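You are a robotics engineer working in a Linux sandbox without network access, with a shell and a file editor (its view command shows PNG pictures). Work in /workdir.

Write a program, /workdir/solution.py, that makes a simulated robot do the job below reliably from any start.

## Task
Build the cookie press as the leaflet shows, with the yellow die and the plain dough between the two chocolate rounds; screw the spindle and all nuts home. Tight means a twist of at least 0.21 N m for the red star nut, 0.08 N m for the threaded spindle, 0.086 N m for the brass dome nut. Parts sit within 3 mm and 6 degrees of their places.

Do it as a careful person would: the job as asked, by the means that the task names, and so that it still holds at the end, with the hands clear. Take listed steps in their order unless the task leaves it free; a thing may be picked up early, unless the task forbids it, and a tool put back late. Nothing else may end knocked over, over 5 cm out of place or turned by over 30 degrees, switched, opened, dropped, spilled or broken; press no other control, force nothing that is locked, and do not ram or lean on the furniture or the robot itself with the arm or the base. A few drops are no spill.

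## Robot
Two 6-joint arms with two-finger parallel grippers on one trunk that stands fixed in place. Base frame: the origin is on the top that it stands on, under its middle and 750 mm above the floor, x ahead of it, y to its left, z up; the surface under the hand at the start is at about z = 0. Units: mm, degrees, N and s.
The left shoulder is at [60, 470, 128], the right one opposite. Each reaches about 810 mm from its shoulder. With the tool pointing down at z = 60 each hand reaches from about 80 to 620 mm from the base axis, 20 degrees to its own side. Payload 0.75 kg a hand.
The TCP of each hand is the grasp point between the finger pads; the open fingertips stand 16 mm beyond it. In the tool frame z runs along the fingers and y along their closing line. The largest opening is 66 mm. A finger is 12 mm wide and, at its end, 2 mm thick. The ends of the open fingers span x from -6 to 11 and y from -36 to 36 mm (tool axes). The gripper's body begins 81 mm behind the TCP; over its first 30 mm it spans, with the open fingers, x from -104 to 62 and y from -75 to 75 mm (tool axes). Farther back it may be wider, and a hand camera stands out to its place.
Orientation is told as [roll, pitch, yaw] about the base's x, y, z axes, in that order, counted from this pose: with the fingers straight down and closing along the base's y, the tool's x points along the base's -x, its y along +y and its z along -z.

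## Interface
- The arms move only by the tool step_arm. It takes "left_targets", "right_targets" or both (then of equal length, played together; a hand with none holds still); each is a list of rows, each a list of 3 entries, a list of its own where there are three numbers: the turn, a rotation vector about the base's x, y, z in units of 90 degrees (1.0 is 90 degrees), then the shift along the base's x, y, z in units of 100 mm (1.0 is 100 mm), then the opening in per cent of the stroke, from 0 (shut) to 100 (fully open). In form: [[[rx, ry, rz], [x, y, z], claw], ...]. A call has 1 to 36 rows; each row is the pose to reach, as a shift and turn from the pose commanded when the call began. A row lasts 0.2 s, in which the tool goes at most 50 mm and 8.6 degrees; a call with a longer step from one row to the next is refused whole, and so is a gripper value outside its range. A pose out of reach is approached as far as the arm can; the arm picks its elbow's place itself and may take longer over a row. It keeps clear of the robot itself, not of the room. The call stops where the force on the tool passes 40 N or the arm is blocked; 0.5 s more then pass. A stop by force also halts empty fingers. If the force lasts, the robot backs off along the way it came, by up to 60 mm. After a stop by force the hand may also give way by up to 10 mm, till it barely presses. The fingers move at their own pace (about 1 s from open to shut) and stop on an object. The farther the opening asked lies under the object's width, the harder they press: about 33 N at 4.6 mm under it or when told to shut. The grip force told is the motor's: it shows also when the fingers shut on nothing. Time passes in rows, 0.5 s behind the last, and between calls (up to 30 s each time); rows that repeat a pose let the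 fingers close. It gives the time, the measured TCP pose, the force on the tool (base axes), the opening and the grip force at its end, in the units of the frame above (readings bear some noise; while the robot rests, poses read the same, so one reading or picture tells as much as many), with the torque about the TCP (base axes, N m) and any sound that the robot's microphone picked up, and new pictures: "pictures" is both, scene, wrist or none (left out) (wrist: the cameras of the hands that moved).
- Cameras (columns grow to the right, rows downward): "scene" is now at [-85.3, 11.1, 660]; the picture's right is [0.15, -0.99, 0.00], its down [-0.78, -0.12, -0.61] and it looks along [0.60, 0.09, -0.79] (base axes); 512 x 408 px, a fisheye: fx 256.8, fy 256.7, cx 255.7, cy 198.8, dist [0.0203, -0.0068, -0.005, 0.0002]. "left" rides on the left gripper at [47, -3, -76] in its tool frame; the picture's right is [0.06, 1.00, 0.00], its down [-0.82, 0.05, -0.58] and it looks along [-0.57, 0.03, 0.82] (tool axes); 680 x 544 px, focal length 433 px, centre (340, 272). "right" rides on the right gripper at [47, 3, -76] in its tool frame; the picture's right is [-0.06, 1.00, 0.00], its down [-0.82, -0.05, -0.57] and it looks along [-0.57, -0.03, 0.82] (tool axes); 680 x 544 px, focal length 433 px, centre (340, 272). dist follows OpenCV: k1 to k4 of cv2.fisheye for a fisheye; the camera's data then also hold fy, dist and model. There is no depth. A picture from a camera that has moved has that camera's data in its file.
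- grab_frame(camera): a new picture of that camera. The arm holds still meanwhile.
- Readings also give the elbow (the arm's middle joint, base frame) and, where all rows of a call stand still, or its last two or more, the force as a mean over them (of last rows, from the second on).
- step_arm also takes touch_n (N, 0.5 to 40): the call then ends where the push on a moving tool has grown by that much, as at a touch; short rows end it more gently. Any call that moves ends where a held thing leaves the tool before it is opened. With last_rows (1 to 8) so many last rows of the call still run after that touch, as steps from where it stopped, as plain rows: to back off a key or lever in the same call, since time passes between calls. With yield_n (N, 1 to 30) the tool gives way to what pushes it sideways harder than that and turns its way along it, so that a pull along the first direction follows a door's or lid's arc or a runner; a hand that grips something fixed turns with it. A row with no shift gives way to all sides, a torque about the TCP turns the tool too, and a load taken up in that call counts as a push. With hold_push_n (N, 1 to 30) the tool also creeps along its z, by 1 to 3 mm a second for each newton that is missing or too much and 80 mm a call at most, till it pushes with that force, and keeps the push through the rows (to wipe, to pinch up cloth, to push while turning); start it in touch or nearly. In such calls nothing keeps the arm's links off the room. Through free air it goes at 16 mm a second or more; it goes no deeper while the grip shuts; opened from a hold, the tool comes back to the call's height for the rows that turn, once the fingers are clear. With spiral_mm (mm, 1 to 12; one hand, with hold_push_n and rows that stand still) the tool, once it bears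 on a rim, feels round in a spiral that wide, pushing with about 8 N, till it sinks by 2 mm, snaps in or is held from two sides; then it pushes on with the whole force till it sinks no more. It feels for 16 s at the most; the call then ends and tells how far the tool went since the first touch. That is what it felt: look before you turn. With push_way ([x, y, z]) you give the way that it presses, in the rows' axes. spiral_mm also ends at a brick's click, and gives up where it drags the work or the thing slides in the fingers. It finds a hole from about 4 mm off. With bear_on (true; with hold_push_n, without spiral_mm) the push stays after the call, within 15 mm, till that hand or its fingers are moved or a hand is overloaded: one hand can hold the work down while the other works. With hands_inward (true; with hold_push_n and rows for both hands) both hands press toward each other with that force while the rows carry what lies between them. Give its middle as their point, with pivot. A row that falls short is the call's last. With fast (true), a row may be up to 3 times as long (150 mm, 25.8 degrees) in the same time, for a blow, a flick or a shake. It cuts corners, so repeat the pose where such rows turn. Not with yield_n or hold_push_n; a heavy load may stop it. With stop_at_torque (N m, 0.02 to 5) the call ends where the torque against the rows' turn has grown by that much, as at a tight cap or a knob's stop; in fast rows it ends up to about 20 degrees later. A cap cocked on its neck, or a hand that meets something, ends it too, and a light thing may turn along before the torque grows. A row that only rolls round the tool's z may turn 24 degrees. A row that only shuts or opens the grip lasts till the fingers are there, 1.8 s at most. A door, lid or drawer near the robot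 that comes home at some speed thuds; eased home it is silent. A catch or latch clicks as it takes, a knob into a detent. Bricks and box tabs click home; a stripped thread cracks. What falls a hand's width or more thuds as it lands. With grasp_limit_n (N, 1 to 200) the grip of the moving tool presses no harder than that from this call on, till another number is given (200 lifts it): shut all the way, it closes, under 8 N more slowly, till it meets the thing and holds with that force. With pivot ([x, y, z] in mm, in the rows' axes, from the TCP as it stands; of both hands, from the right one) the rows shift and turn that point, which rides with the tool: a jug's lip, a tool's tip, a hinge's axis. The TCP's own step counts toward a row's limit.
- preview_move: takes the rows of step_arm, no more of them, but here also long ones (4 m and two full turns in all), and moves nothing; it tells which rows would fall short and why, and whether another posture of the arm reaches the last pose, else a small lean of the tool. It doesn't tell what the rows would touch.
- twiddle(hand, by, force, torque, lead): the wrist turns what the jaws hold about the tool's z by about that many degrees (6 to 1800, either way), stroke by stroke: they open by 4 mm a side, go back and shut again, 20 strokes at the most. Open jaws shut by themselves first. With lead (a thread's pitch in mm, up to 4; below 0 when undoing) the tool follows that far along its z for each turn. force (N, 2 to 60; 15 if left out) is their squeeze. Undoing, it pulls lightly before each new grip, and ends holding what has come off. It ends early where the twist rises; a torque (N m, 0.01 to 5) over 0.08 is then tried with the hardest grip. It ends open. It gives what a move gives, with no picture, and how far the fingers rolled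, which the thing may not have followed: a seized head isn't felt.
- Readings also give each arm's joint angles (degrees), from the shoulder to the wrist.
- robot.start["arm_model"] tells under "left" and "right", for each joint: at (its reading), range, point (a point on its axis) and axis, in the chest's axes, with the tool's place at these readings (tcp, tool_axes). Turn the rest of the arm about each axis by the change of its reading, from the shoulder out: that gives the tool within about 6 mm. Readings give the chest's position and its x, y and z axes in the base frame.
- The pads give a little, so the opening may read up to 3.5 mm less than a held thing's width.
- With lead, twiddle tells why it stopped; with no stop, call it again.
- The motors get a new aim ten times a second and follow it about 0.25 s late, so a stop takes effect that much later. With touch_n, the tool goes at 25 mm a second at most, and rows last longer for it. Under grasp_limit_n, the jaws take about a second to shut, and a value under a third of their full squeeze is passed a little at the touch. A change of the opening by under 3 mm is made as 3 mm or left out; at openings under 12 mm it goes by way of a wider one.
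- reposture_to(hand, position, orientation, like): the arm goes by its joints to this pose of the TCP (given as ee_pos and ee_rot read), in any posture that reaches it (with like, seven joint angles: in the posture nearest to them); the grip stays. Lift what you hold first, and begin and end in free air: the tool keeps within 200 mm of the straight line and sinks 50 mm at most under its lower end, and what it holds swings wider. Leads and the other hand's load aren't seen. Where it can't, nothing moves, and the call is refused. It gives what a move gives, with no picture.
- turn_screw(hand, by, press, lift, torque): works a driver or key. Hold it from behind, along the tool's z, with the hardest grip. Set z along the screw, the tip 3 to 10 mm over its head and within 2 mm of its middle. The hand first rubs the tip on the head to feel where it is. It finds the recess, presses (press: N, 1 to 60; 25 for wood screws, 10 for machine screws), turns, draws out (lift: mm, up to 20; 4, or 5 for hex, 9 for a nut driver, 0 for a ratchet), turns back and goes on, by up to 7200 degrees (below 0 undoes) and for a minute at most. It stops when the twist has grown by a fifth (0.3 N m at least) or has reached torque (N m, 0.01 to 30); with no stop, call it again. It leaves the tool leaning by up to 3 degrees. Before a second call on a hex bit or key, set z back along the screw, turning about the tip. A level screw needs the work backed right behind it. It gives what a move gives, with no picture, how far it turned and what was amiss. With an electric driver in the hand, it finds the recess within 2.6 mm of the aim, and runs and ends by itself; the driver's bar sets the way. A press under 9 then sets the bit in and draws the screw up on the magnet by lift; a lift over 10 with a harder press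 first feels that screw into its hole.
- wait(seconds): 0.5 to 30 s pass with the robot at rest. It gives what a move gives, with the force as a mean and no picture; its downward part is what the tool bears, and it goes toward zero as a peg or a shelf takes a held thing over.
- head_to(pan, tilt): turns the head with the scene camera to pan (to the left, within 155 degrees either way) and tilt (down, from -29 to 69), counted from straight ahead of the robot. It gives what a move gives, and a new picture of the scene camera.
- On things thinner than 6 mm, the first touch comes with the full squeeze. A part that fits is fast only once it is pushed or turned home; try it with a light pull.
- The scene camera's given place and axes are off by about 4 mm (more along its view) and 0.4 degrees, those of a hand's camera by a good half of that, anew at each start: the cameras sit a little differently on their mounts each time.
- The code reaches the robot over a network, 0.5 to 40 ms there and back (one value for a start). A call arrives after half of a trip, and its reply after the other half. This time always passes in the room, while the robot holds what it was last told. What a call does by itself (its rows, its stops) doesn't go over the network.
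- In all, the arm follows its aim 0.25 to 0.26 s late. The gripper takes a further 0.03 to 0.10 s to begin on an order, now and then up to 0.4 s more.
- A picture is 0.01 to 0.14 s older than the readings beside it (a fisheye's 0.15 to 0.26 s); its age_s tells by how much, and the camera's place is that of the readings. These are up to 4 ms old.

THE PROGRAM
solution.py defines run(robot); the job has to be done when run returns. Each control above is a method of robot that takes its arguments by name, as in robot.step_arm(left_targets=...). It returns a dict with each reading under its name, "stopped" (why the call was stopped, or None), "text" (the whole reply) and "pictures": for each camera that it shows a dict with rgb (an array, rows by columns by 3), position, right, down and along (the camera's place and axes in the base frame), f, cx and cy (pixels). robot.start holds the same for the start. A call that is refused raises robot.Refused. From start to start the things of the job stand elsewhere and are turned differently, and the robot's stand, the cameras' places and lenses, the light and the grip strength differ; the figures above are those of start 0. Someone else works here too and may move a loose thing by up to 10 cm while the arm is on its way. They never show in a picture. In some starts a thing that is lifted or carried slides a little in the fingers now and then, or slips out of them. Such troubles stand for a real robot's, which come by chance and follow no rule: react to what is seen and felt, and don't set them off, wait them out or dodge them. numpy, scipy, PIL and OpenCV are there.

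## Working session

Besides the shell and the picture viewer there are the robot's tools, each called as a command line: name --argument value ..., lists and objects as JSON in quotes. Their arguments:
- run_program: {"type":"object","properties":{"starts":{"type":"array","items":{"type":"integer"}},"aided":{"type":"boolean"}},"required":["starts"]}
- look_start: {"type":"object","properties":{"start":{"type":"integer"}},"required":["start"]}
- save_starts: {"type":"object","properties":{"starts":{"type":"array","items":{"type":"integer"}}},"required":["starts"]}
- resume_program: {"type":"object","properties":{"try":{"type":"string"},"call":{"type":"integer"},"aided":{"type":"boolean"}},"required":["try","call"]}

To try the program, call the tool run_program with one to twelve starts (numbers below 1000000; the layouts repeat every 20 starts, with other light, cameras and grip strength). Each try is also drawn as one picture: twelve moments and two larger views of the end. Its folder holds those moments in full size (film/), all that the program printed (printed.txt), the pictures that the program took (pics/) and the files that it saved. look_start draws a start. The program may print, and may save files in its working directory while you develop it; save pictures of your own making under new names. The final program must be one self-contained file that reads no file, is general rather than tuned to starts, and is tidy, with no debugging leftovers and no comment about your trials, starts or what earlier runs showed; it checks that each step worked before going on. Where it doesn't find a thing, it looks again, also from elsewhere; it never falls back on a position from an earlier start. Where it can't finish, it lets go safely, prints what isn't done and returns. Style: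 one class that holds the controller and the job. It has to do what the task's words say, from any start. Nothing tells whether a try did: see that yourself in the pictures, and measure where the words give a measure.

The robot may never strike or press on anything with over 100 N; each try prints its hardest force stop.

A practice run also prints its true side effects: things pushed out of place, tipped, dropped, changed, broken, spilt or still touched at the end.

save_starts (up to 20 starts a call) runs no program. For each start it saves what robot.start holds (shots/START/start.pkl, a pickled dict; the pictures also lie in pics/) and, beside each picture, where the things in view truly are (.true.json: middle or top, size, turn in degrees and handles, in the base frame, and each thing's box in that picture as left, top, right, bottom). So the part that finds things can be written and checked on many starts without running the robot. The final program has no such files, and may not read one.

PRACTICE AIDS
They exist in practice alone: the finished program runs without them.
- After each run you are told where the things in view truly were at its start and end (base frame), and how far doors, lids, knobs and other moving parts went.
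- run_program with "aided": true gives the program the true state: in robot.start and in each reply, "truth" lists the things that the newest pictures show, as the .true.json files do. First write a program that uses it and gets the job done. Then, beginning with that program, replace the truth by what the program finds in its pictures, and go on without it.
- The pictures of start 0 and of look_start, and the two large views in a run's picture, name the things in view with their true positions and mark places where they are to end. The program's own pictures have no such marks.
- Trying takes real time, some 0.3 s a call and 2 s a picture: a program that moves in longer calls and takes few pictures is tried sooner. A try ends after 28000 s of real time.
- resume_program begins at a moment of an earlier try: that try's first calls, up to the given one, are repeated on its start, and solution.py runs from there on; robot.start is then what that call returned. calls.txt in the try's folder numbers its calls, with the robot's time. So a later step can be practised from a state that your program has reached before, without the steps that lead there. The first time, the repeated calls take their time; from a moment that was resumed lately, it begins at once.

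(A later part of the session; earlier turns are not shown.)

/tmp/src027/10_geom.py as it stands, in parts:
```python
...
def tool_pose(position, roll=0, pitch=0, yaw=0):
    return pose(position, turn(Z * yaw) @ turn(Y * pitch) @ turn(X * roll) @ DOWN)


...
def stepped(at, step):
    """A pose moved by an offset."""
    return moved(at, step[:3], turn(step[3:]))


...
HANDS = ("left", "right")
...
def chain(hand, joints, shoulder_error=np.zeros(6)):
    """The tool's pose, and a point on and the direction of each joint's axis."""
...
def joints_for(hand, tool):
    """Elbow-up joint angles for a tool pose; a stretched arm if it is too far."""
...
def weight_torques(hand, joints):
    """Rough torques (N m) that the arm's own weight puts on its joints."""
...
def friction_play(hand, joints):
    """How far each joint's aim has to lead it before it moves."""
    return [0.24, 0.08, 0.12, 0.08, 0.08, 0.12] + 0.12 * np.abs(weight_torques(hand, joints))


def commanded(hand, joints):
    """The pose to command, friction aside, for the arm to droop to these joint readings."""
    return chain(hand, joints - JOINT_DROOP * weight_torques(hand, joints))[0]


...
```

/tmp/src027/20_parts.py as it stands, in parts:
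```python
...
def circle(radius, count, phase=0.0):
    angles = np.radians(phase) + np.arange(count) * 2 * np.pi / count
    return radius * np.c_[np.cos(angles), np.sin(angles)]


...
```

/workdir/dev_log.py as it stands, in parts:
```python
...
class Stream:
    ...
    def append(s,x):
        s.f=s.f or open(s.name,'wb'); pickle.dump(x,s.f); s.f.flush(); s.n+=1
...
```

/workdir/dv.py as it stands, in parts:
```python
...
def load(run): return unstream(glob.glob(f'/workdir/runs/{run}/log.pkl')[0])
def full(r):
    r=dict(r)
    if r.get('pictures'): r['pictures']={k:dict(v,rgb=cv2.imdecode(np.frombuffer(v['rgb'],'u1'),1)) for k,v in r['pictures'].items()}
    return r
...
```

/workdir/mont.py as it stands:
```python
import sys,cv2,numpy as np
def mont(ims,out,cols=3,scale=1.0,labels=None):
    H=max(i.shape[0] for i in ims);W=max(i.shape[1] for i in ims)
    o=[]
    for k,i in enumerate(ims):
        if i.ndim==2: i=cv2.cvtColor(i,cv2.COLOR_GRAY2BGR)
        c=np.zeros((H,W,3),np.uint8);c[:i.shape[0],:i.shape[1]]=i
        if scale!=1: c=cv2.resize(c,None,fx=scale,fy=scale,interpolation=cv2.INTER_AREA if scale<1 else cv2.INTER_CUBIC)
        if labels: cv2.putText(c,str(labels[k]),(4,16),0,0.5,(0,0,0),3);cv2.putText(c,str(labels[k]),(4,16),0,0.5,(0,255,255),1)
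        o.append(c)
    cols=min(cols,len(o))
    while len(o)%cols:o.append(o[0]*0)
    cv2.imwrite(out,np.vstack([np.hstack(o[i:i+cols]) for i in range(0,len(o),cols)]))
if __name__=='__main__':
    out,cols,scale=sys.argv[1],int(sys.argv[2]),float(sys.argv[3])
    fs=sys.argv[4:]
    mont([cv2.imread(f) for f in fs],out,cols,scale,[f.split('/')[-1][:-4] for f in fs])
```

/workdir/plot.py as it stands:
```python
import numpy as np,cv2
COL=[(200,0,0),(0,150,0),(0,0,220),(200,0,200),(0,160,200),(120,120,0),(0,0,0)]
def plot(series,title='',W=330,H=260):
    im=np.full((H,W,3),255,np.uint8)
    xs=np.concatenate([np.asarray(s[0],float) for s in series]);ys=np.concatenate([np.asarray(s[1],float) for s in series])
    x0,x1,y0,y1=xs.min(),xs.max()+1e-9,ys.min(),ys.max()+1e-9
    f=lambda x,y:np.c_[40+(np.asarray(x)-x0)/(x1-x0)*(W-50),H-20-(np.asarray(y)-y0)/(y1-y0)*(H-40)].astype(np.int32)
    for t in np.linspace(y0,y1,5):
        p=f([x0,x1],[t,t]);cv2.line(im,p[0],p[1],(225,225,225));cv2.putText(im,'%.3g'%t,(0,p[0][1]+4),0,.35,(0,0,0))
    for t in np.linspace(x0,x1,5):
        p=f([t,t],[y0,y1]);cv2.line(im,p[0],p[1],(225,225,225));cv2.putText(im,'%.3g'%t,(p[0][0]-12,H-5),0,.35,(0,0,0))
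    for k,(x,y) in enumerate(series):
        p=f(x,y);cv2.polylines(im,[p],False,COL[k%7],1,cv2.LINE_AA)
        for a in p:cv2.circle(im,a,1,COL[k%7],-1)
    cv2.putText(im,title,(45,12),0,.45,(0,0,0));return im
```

```bash
cd /workdir; cat > exp/band.py <<'EOF'
from dv import *
def series(run,h):
    log=load(run);r=log[0][2];cmd=commanded(h,joints_for(h,tool_pose(r[h+'_ee_pos'],*r[h+'_ee_rot'])));out=[]
    for n,k,r in log[1:]:
        if not isinstance(r,dict) or h+'_targets' not in k: continue
        t=k[h+'_targets'];cmd=stepped(cmd,np.r_[np.array(t[-1][1])*100,np.array(t[-1][0])*90])
        q=joints_for(h,tool_pose(r[h+'_ee_pos'],*r[h+'_ee_rot']))
        out.append(np.r_[q,joints_for(h,cmd),weight_torques(h,q),len(t),bool(r['stopped']),r[h+'_ft_force'],t[-1][2],'fast' in k])
    return np.array(out)
if __name__=='__main__':
    D={}
    for run in sorted(glob.glob('runs/02[67]_*')):
        for h in HANDS:
            S=D[run[5:],h]=series(run[5:],h);dq=np.diff(S[:,:6],axis=0);dc=np.diff(S[:,6:12],axis=0);S=S[1:]
            play=np.array([friction_play(h,q) for q in S[:,:6]]);line=''
            for j in (0,1,2,4):
                ok=(S[1:,18]==2)&(S[:-1,18]==2)&(dq[1:,j]*dq[:-1,j]<0)&(abs(dq[1:,j])>.08)&(abs(dq[:-1,j])>.08)
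                x=((dc-dq)[1:,j]*np.sign(dq[1:,j])/2/play[1:,j])[ok]
                line+=' | q%d n%3d %.2f+-%.2f'%(j+1,len(x),np.median(x),x.std())
            print(run[5:],h[0],line)
    pickle.dump(D,open('/tmp/band.pkl','wb'))
EOF
./py exp/band.py
```

```text
026_start22 l  | q1 n  0 nan+-nan | q2 n  7 0.68+-0.12 | q3 n  7 0.01+-0.66 | q5 n 36 -0.63+-1.30
026_start22 r  | q1 n  0 nan+-nan | q2 n  6 0.65+-0.36 | q3 n  7 0.05+-0.20 | q5 n 46 -0.45+-1.07
026_start23 l  | q1 n  0 nan+-nan | q2 n  2 0.70+-0.14 | q3 n  4 -0.16+-0.13 | q5 n 15 -0.47+-0.61
026_start23 r  | q1 n  1 0.06+-0.00 | q2 n  2 0.75+-0.02 | q3 n  8 0.20+-0.21 | q5 n 22 -0.59+-1.03
026_start24 l  | q1 n  0 nan+-nan | q2 n 11 0.87+-0.56 | q3 n 15 -0.17+-0.47 | q5 n 66 -0.76+-1.31
026_start24 r  | q1 n  0 nan+-nan | q2 n  5 0.09+-0.29 | q3 n  7 -0.11+-0.23 | q5 n 18 -0.83+-1.89
026_start27 l  | q1 n  0 nan+-nan | q2 n 11 0.61+-0.35 | q3 n 12 -0.12+-0.14 | q5 n 42 -0.98+-1.11
026_start27 r  | q1 n  0 nan+-nan | q2 n  0 nan+-nan | q3 n  7 -0.14+-0.13 | q5 n 31 -0.35+-1.34
027_start20 l  | q1 n  0 nan+-nan | q2 n 12 0.56+-0.34 | q3 n  6 -0.12+-0.20 | q5 n 34 -1.04+-0.97
027_start20 r  | q1 n  0 nan+-nan | q2 n  0 nan+-nan | q3 n  7 0.01+-0.29 | q5 n 30 -0.46+-1.27
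027_start25 l  | q1 n  2 -0.51+-1.97 | q2 n  4 0.47+-0.39 | q3 n  9 0.13+-0.44 | q5 n 56 -0.32+-1.19
027_start25 r  | q1 n  0 nan+-nan | q2 n  1 0.47+-0.00 | q3 n  6 0.04+-0.40 | q5 n 17 -0.61+-0.73
027_start29 l  | q1 n  1 -0.28+-0.00 | q2 n  7 0.76+-0.33 | q3 n 11 -0.10+-0.28 | q5 n 41 -0.56+-1.25
027_start29 r  | q1 n  0 nan+-nan | q2 n  5 0.18+-0.32 | q3 n  7 0.07+-0.36 | q5 n 15 0.26+-1.16
027_start34 l  | q1 n  0 nan+-nan | q2 n  8 0.57+-0.40 | q3 n  6 0.05+-0.18 | q5 n 24 -0.47+-1.47
027_start34 r  | q1 n  0 nan+-nan | q2 n  4 0.16+-0.06 | q3 n 14 0.04+-0.40 | q5 n 24 -0.63+-1.35
027_start35 l  | q1 n  0 nan+-nan | q2 n  3 0.68+-0.11 | q3 n 14 -0.05+-0.28 | q5 n 49 -0.44+-1.26
027_start35 r  | q1 n  0 nan+-nan | q2 n  5 0.71+-0.04 | q3 n  9 -0.05+-0.21 | q5 n 26 -1.02+-1.27
027_start43 l  | q1 n  0 nan+-nan | q2 n  4 0.69+-0.02 | q3 n  9 -0.05+-0.20 | q5 n 34 -0.53+-0.96
027_start43 r  | q1 n  1 -0.37+-0.00 | q2 n  6 0.67+-0.42 | q3 n 12 0.11+-0.27 | q5 n 24 -0.58+-1.20
numpy/_core/fromnumeric.py:3860: RuntimeWarning: Mean of empty slice.
  return _methods._mean(a, axis=axis, dtype=dtype,
numpy/_core/_methods.py:144: RuntimeWarning: invalid value encountered in scalar divide
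  ret = ret.dtype.type(ret / rcount)
numpy/_core/_methods.py:222: RuntimeWarning: Degrees of freedom <= 0 for slice
  ret = _var(a, axis=axis, dtype=dtype, out=out, ddof=ddof,
numpy/_core/_methods.py:180: RuntimeWarning: invalid value encountered in divide
  arrmean = um.true_divide(arrmean, div, out=arrmean,
numpy/_core/_methods.py:214: RuntimeWarning: invalid value encountered in scalar divide
  ret = ret.dtype.type(ret / rcount)
```

```bash
cd /workdir; cat > /tmp/a.py <<'EOF'
from exp.band import *
import re
for run,part in (('027_start34','cup'),('027_start20','cup'),('027_start43','dish'),('027_start29','dish')):
    L=open('runs/'+run+'/log.txt').read().splitlines()
    i=[i for i,l in enumerate(L) if 'entered '+part in l][0]
    while 'settle' not in L[i]: i-=1
    c=int(re.findall(r'\d+',L[i])[0]);log=load(run);h='right'
    print(run,part,c)
    for n in range(c-3,c+3):
        a,b=[joints_for(h,tool_pose(log[m][2][h+'_ee_pos'],*log[m][2][h+'_ee_rot'])) for m in (n-1,n)]
        t=log[n][1][h+'_targets'][-1];o=commanded(h,a)
        dc=joints_for(h,stepped(o,np.r_[np.array(t[1])*100,np.array(t[0])*90]))-joints_for(h,o)
        print(n,'cmd',dc,'got',b-a,log[n][2][h+'_ft_force'],round(log[n][2]['time_s']-log[n-1][2]['time_s'],1))
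    print('  q',b.round(),'play',friction_play(h,b))
EOF
./py /tmp/a.py
```

```text
027_start34 cup 248
245 cmd [ 0.2  -0.04  1.43 -0.05 -1.37  0.14] got [ 0.15 -0.07  1.55 -0.26 -1.28  0.31] [2.1, 9.1, -0.8] 0.9
246 cmd [ 0.11 -0.06 -0.26  0.24 -0.42 -0.08] got [ 0.21  0.07 -0.28  0.08  0.27 -0.  ] [-0.5, -6.6, -5.4] 1.0
247 cmd [-0.11  0.01 -0.29  0.06 -0.39 -0.17] got [ 0.05 -0.07  0.06  0.34 -0.85 -0.07] [-0.3, 0.3, -4.1] 0.9
248 cmd [ 0.    0.   -0.   -0.37  0.29  0.21] got [ 0.02  0.07 -0.2  -0.31  0.41  0.04] [-1.0, -5.4, -4.8] 1.0
249 cmd [ 0.   -0.01  0.7  -0.04 -0.82  0.04] got [-0.03 -0.05  0.09  0.01 -0.4  -0.11] [0.4, 0.1, -2.7] 0.9
250 cmd [-0.    0.19  1.01 -0.   -1.2   0.03] got [ 0.01  0.05  0.4   0.   -1.17  0.05] [2.4, 4.6, 0.5] 1.0
  q [ 80.  38. -31.  -1.  80. -34.] play [0.24 1.07 0.55 0.08 0.09 0.12]
027_start20 cup 282
279 cmd [-0.15 -0.46  0.58  0.36 -0.66 -0.21] got [ 0.02 -0.03  0.21  0.07 -0.68  0.  ] [1.6, 3.3, -0.2] 0.9
280 cmd [ 0.    0.56 -0.23  0.11  0.06 -0.01] got [ 0.02  0.04 -0.04  0.31 -0.05  0.02] [0.5, -0.7, -1.0] 0.9
281 cmd [-0.    0.02 -0.04 -0.25  0.14 -0.02] got [-0.03  0.01  0.09 -0.12 -0.15 -0.09] [0.1, -0.5, -0.5] 0.9
282 cmd [ 0.   -0.55 -0.04  0.15  0.14 -0.01] got [ 0.02  0.   -0.03  0.    0.25  0.02] [0.8, -1.0, -2.0] 1.0
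283 cmd [ 0.    0.25  0.92 -0.03 -1.16  0.1 ] got [ 0.02  0.08  0.03 -0.03 -0.78  0.02] [0.7, 3.1, 0.9] 0.9
284 cmd [-0.    0.   -0.17 -0.15  0.17 -0.09] got [ 0.03 -0.04  0.28  0.13 -0.09  0.31] [0.1, -1.6, -1.4] 2.9
  q [ 80.  34. -25.  -3.  72.  29.] play [0.24 1.05 0.56 0.09 0.1  0.12]
027_start43 dish 137
134 cmd [-0.    0.01 -0.34  0.3   0.2   0.16] got [-0.02 -0.11 -0.13  0.36  0.03  0.39] [-0.4, -8.9, -1.6] 0.9
135 cmd [-0.02  0.57 -0.11 -0.19  0.08 -0.31] got [ 0.05  0.07 -0.06 -0.12 -0.36  0.09] [-0.7, -3.2, 1.1] 0.9
136 cmd [-0.    0.04 -0.06 -0.12  0.35 -0.08] got [-0.01  0.06 -0.09 -0.12  0.11 -0.18] [-0.9, -3.5, 0.7] 1.0
137 cmd [ 0.    0.05 -0.09  0.12  0.34  0.01] got [ 0.01  0.18 -0.02 -0.05  0.77  0.02] [-0.9, -7.5, 0.0] 0.9
138 cmd [-0.   -0.42  0.81  0.07 -1.05 -0.02] got [-0.01  0.12 -0.19  0.02 -0.75 -0.01] [1.2, 4.0, 1.1] 0.9
139 cmd [ 0.    0.27  0.48  0.01 -0.75 -0.02] got [ 0.02 -0.05  0.53  0.06 -0.68  0.  ] [0.4, 2.6, 3.3] 1.0
  q [ 82.  42. -29.   1.  74. -15.] play [0.24 1.1  0.55 0.08 0.09 0.12]
027_start29 dish 96
93 cmd [ 0.1   0.53  0.9  -0.16 -1.24  0.16] got [ 0.16 -0.11  1.01 -0.47 -1.42  0.35] [1.6, 6.0, -0.8] 0.9
94 cmd [-0.04  1.81 -0.26  0.27 -0.21 -0.26] got [ 0.05  0.73 -0.13  0.4  -0.14 -0.01] [0.3, -0.5, 2.2] 1.0
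95 cmd [-0.   -0.47 -0.18 -0.35  0.05  0.06] got [ 0.02  0.05 -0.14 -0.48  0.34 -0.1 ] [-2.6, -9.5, -0.7] 0.9
96 cmd [ 0.    0.   -0.14  0.22 -0.14  0.14] got [ 0.07  0.04 -0.29 -0.02 -0.03  0.16] [-2.9, -11.2, -1.5] 0.9
97 cmd [-0.26 -0.01  0.55  0.19 -0.61 -0.2 ] got [-0.   -0.09  0.53  0.3  -1.1  -0.04] [0.1, 6.1, 1.3] 0.9
98 cmd [-0.06  0.68 -0.21 -0.03  0.45 -0.05] got [-0.02  0.28  0.02  0.06  0.4  -0.03] [-1.1, -6.1, 0.2] 0.9
  q [ 79.  46. -35.  -1.  80. -40.] play [0.24 1.13 0.54 0.09 0.09 0.12]
```

```bash
cd /workdir; cat plot.py | head -20; cat > exp/band.py <<'EOF'
from dv import *
def series(run,h):
    log=load(run);out=[];prev=None
    for n,k,r in log:
        if not isinstance(r,dict): continue
        q=joints_for(h,tool_pose(r[h+'_ee_pos'],*r[h+'_ee_rot']));tool,P,A=chain(h,q)
        tau=-(np.cross(A,tool[:3,3]-P)@r[h+'_ft_force']+A@r[h+'_ft_torque'])
        if h+'_targets' in k and not r['stopped']:
            t=k[h+'_targets'];o=commanded(h,prev[0])
            dc=joints_for(h,stepped(o,np.r_[np.array(t[-1][1])*100,np.array(t[-1][0])*90]))-joints_for(h,o)
            out.append(np.r_[dc,q-prev[0],prev[1],tau,weight_torques(h,q),friction_play(h,q),len(t),'fast' in k,t[-1][2]])
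        prev=q,tau
    return np.array(out)
if __name__=='__main__':
    D={(run[5:],h):series(run[5:],h) for run in sorted(glob.glob('runs/02[67]_*')) for h in HANDS}
    pickle.dump(D,open('/tmp/band.pkl','wb'))
EOF
./py exp/band.py; cat > /tmp/a.py <<'EOF'
from dv import *
D=pickle.load(open('/tmp/band.pkl','rb'));S=np.vstack(list(D.values()));S=S[(S[:,36]==2)&(S[:,37]==0)&(S[:,38]>1)]
dc,dq,t0,t1,w,play=[S[:,6*i:6*i+6] for i in range(6)]
im=np.full((800,1200,3),255,'u1')
for j in range(6):
    x=(dc-dq)[:,j];y=(t1-t0)[:,j];A=np.c_[dc[:,j],dq[:,j]];ok=abs(dc[:,j])<2;c=np.linalg.lstsq(A[ok],y[ok],rcond=None)[0];kp=x@y/(x@x)
    print(j,len(x),'kp',round(kp,2),c,'res',(y-kp*x).std().round(3),'tau sd',t1[:,j].std().round(3),'mean',t1[:,j].mean().round(3))
    kp=[1.5,1.5,1.5,.3,.3,.3][j]
    u=t0[:,j]/kp+dc[:,j];ox,oy=200+400*(j%3),200+400*(j//3);k=[150,70,100,150,150,150][j]
    cv2.line(im,(ox-190,oy),(ox+190,oy),(200,200,200));cv2.line(im,(ox,oy-190),(ox,oy+190),(200,200,200));cv2.line(im,(ox-k,oy+k),(ox+k,oy-k),(0,0,255))
    for a,b in zip(u,dq[:,j]):
        if abs(a*k)<195 and abs(b*k)<195: cv2.circle(im,(int(ox+a*k),int(oy-b*k)),1,(0,0,0),-1)
cv2.imwrite('v/a.png',im)
EOF
./py /tmp/a.py
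```

```text
import numpy as np,cv2
COL=[(200,0,0),(0,150,0),(0,0,220),(200,0,200),(0,160,200),(120,120,0),(0,0,0)]
def plot(series,title='',W=330,H=260):
    im=np.full((H,W,3),255,np.uint8)
    xs=np.concatenate([np.asarray(s[0],float) for s in series]);ys=np.concatenate([np.asarray(s[1],float) for s in series])
    x0,x1,y0,y1=xs.min(),xs.max()+1e-9,ys.min(),ys.max()+1e-9
    f=lambda x,y:np.c_[40+(np.asarray(x)-x0)/(x1-x0)*(W-50),H-20-(np.asarray(y)-y0)/(y1-y0)*(H-40)].astype(np.int32)
    for t in np.linspace(y0,y1,5):
        p=f([x0,x1],[t,t]);cv2.line(im,p[0],p[1],(225,225,225));cv2.putText(im,'%.3g'%t,(0,p[0][1]+4),0,.35,(0,0,0))
    for t in np.linspace(x0,x1,5):
        p=f([t,t],[y0,y1]);cv2.line(im,p[0],p[1],(225,225,225));cv2.putText(im,'%.3g'%t,(p[0][0]-12,H-5),0,.35,(0,0,0))
    for k,(x,y) in enumerate(series):
        p=f(x,y);cv2.polylines(im,[p],False,COL[k%7],1,cv2.LINE_AA)
        for a in p:cv2.circle(im,a,1,COL[k%7],-1)
    cv2.putText(im,title,(45,12),0,.45,(0,0,0));return imTraceback (most recent call last):
  File "/workdir/exp/band.py", line 15, in <module>
    D={(run[5:],h):series(run[5:],h) for run in sorted(glob.glob('runs/02[67]_*')) for h in HANDS}
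                   ~~~~~~^^^^^^^^^^^
  File "/workdir/exp/band.py", line 6, in series
    q=joints_for(h,tool_pose(r[h+'_ee_pos'],*r[h+'_ee_rot']));tool,P,A=chain(h,q)
                             ~^^^^^^^^^^^^^
KeyError: 'left_ee_pos'
Traceback (most recent call last):
  File "/tmp/a.py", line 2, in <module>
    D=pickle.load(open('/tmp/band.pkl','rb'));S=np.vstack(list(D.values()));S=S[(S[:,36]==2)&(S[:,37]==0)&(S[:,38]>1)]
                                                                                 ~^^^^^^
IndexError: index 36 is out of bounds for axis 1 with size 25
```

View /workdir/v/a.png

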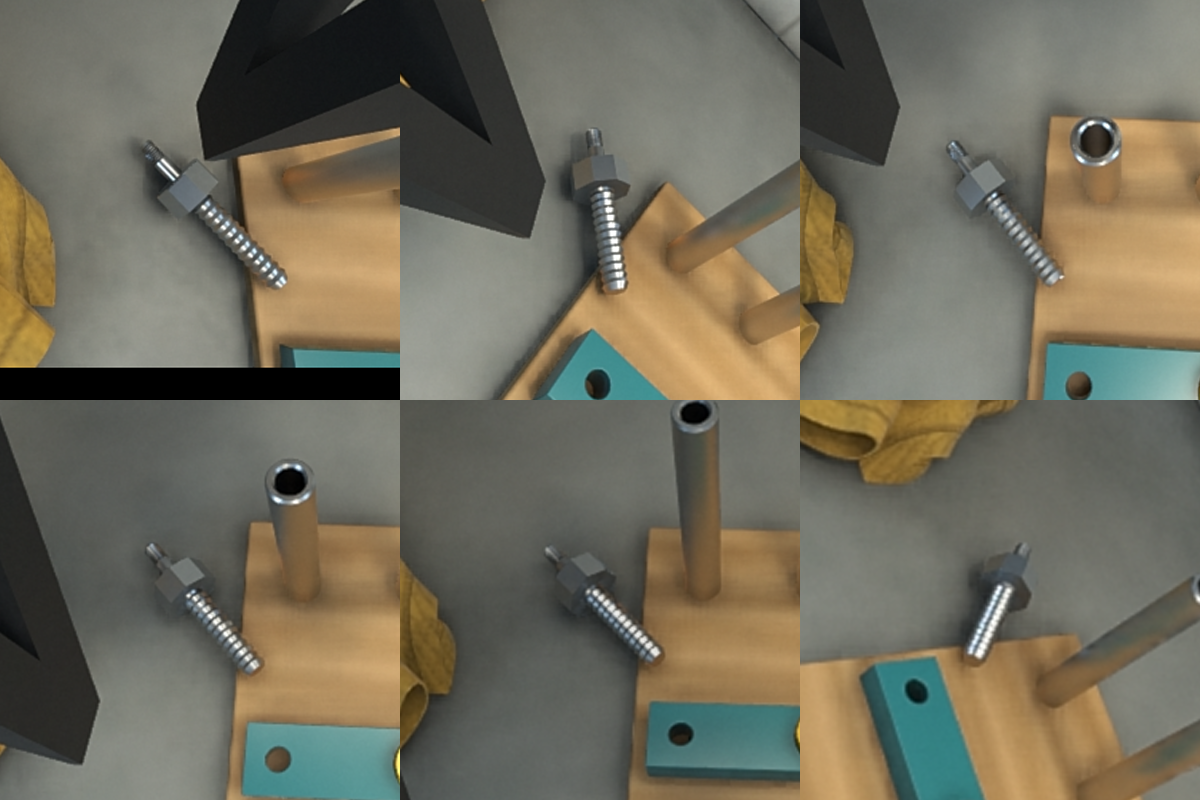

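```bash
cd /workdir; sed -i "s/if not isinstance(r,dict): continue/if not isinstance(r,dict) or 'left_ee_pos' not in r: continue/" exp/band.py; ./py exp/band.py; ./py /tmp/a.py
```

```text
0 2747 kp 905.61 [ 919.54 -945.93] res 423.159 tau sd 350.093 mean 5.29
1 2747 kp -3.14 [  17.77 -144.52] res 768.736 tau sd 637.706 mean 331.875
2 2747 kp 2707.44 [ 1619.16 -1512.82] res 1269.248 tau sd 1378.176 mean 847.454
3 2747 kp 199.39 [  77.66 -221.2 ] res 174.606 tau sd 134.421 mean 8.183
4 2747 kp 573.32 [ 419.99 -669.98] res 955.888 tau sd 991.402 mean 550.997
5 2747 kp 0.12 [ 0.19 -0.12] res 0.076 tau sd 0.065 mean 0.004
```

View /workdir/v/a.png

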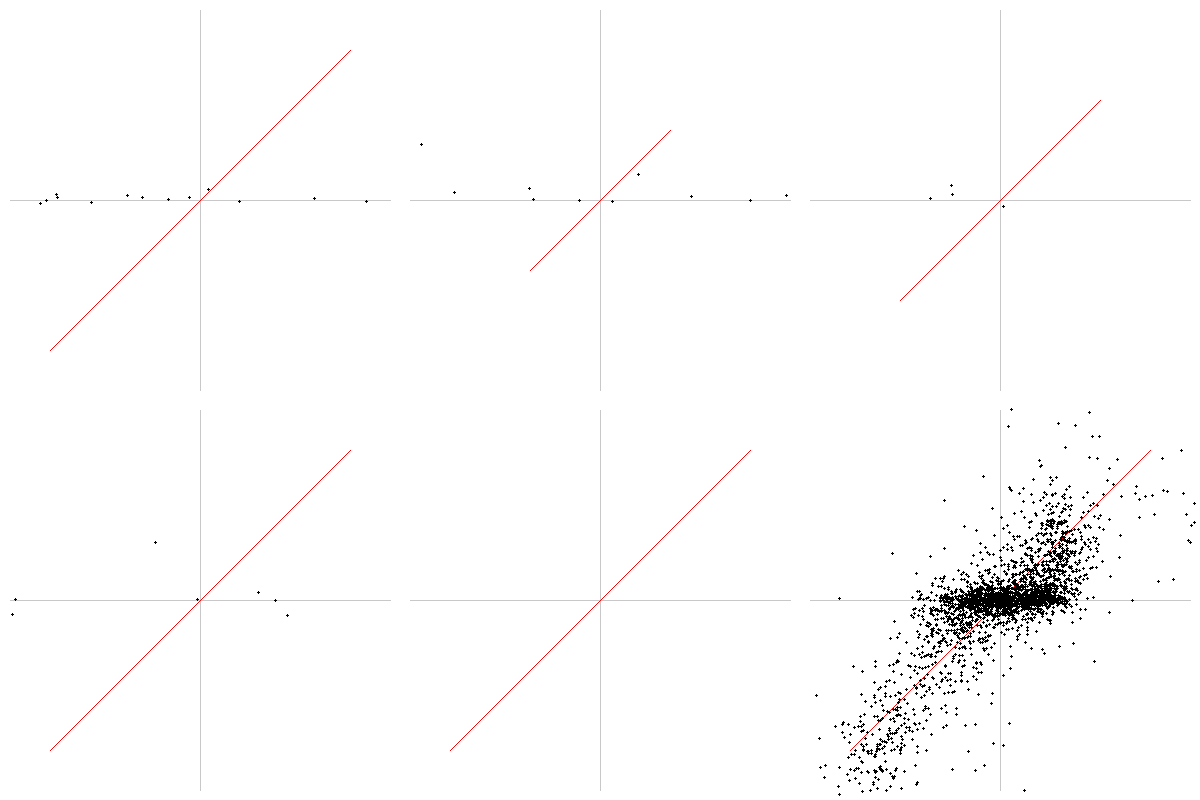

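```bash
cd /workdir; sed -i "s/np.cross(A,tool\[:3,3\]-P)@/np.cross(A,tool[:3,3]-P)\/1000@/" exp/band.py; ./py exp/band.py; ./py /tmp/a.py
```

```text
0 2747 kp 0.9 [ 0.9  -0.95] res 0.414 tau sd 0.34 mean 0.002
1 2747 kp 0.03 [ 0.05 -0.17] res 0.722 tau sd 0.603 mean 0.289
2 2747 kp 2.63 [ 1.56 -1.46] res 1.221 tau sd 1.349 mean 0.805
3 2747 kp 0.25 [ 0.19 -0.26] res 0.18 tau sd 0.139 mean 0.007
4 2747 kp 0.59 [ 0.44 -0.68] res 0.909 tau sd 0.972 mean 0.506
5 2747 kp 0.12 [ 0.19 -0.12] res 0.076 tau sd 0.065 mean 0.004
```

View /workdir/v/a.png

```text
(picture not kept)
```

```bash
cd /workdir; sed -i "s/tau=.*/tau=-np.cross(A,P[4]-P)\/1000@r[h+'_ft_force']/" exp/band.py; ./py exp/band.py; cat > /tmp/a.py <<'EOF'
from dv import *
D=pickle.load(open('/tmp/band.pkl','rb'));S=np.vstack(list(D.values()));S=S[(S[:,36]==2)&(S[:,37]==0)&(S[:,38]>1)]
dc,dq,t0,t1,w,play=[S[:,6*i:6*i+6] for i in range(6)]
im=np.full((800,1200,3),255,'u1')
for j in range(3):
    x=(dc-dq)[:,j];y=(t1-t0)[:,j];A=np.c_[dc[:,j],dq[:,j]];ok=abs(dc[:,j])<2;c=np.linalg.lstsq(A[ok],y[ok],rcond=None)[0];kp=x@y/(x@x)
    print(j,len(x),'kp',round(kp,2),c,'res',(y-kp*x).std().round(3),'tau sd',t1[:,j].std().round(3),'mean',t1[:,j].mean().round(3))
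    print('   all',np.linalg.lstsq((dc-dq)[ok],y[ok],rcond=None)[0])
    for row in (0,1):
        u=(1-row)*t0[:,j]/kp+dc[:,j];ox,oy=200+400*j,200+400*row;k=[150,70,100][j]
        cv2.line(im,(ox-190,oy),(ox+190,oy),(200,200,200));cv2.line(im,(ox,oy-190),(ox,oy+190),(200,200,200));cv2.line(im,(ox-k,oy+k),(ox+k,oy-k),(0,0,255))
        for a,b in zip(u,dq[:,j]):
            if abs(a*k)<195 and abs(b*k)<195: cv2.circle(im,(int(ox+a*k),int(oy-b*k)),1,(0,0,0),-1)
cv2.imwrite('v/a.png',im)
EOF
./py /tmp/a.py
```

```text
0 2747 kp 0.71 [ 0.76 -0.71] res 0.336 tau sd 0.271 mean 0.012
   all [ 0.74 -0.   -0.05  0.37 -0.04  0.12]
1 2747 kp 1.7 [ 1.67 -1.52] res 0.591 tau sd 1.0 mean -0.219
   all [ 0.1   1.95  0.05  0.18 -1.01  0.24]
2 2747 kp 1.08 [ 0.92 -0.86] res 0.566 tau sd 0.547 mean 0.297
   all [0.15 0.23 1.6  0.24 1.15 0.36]
```

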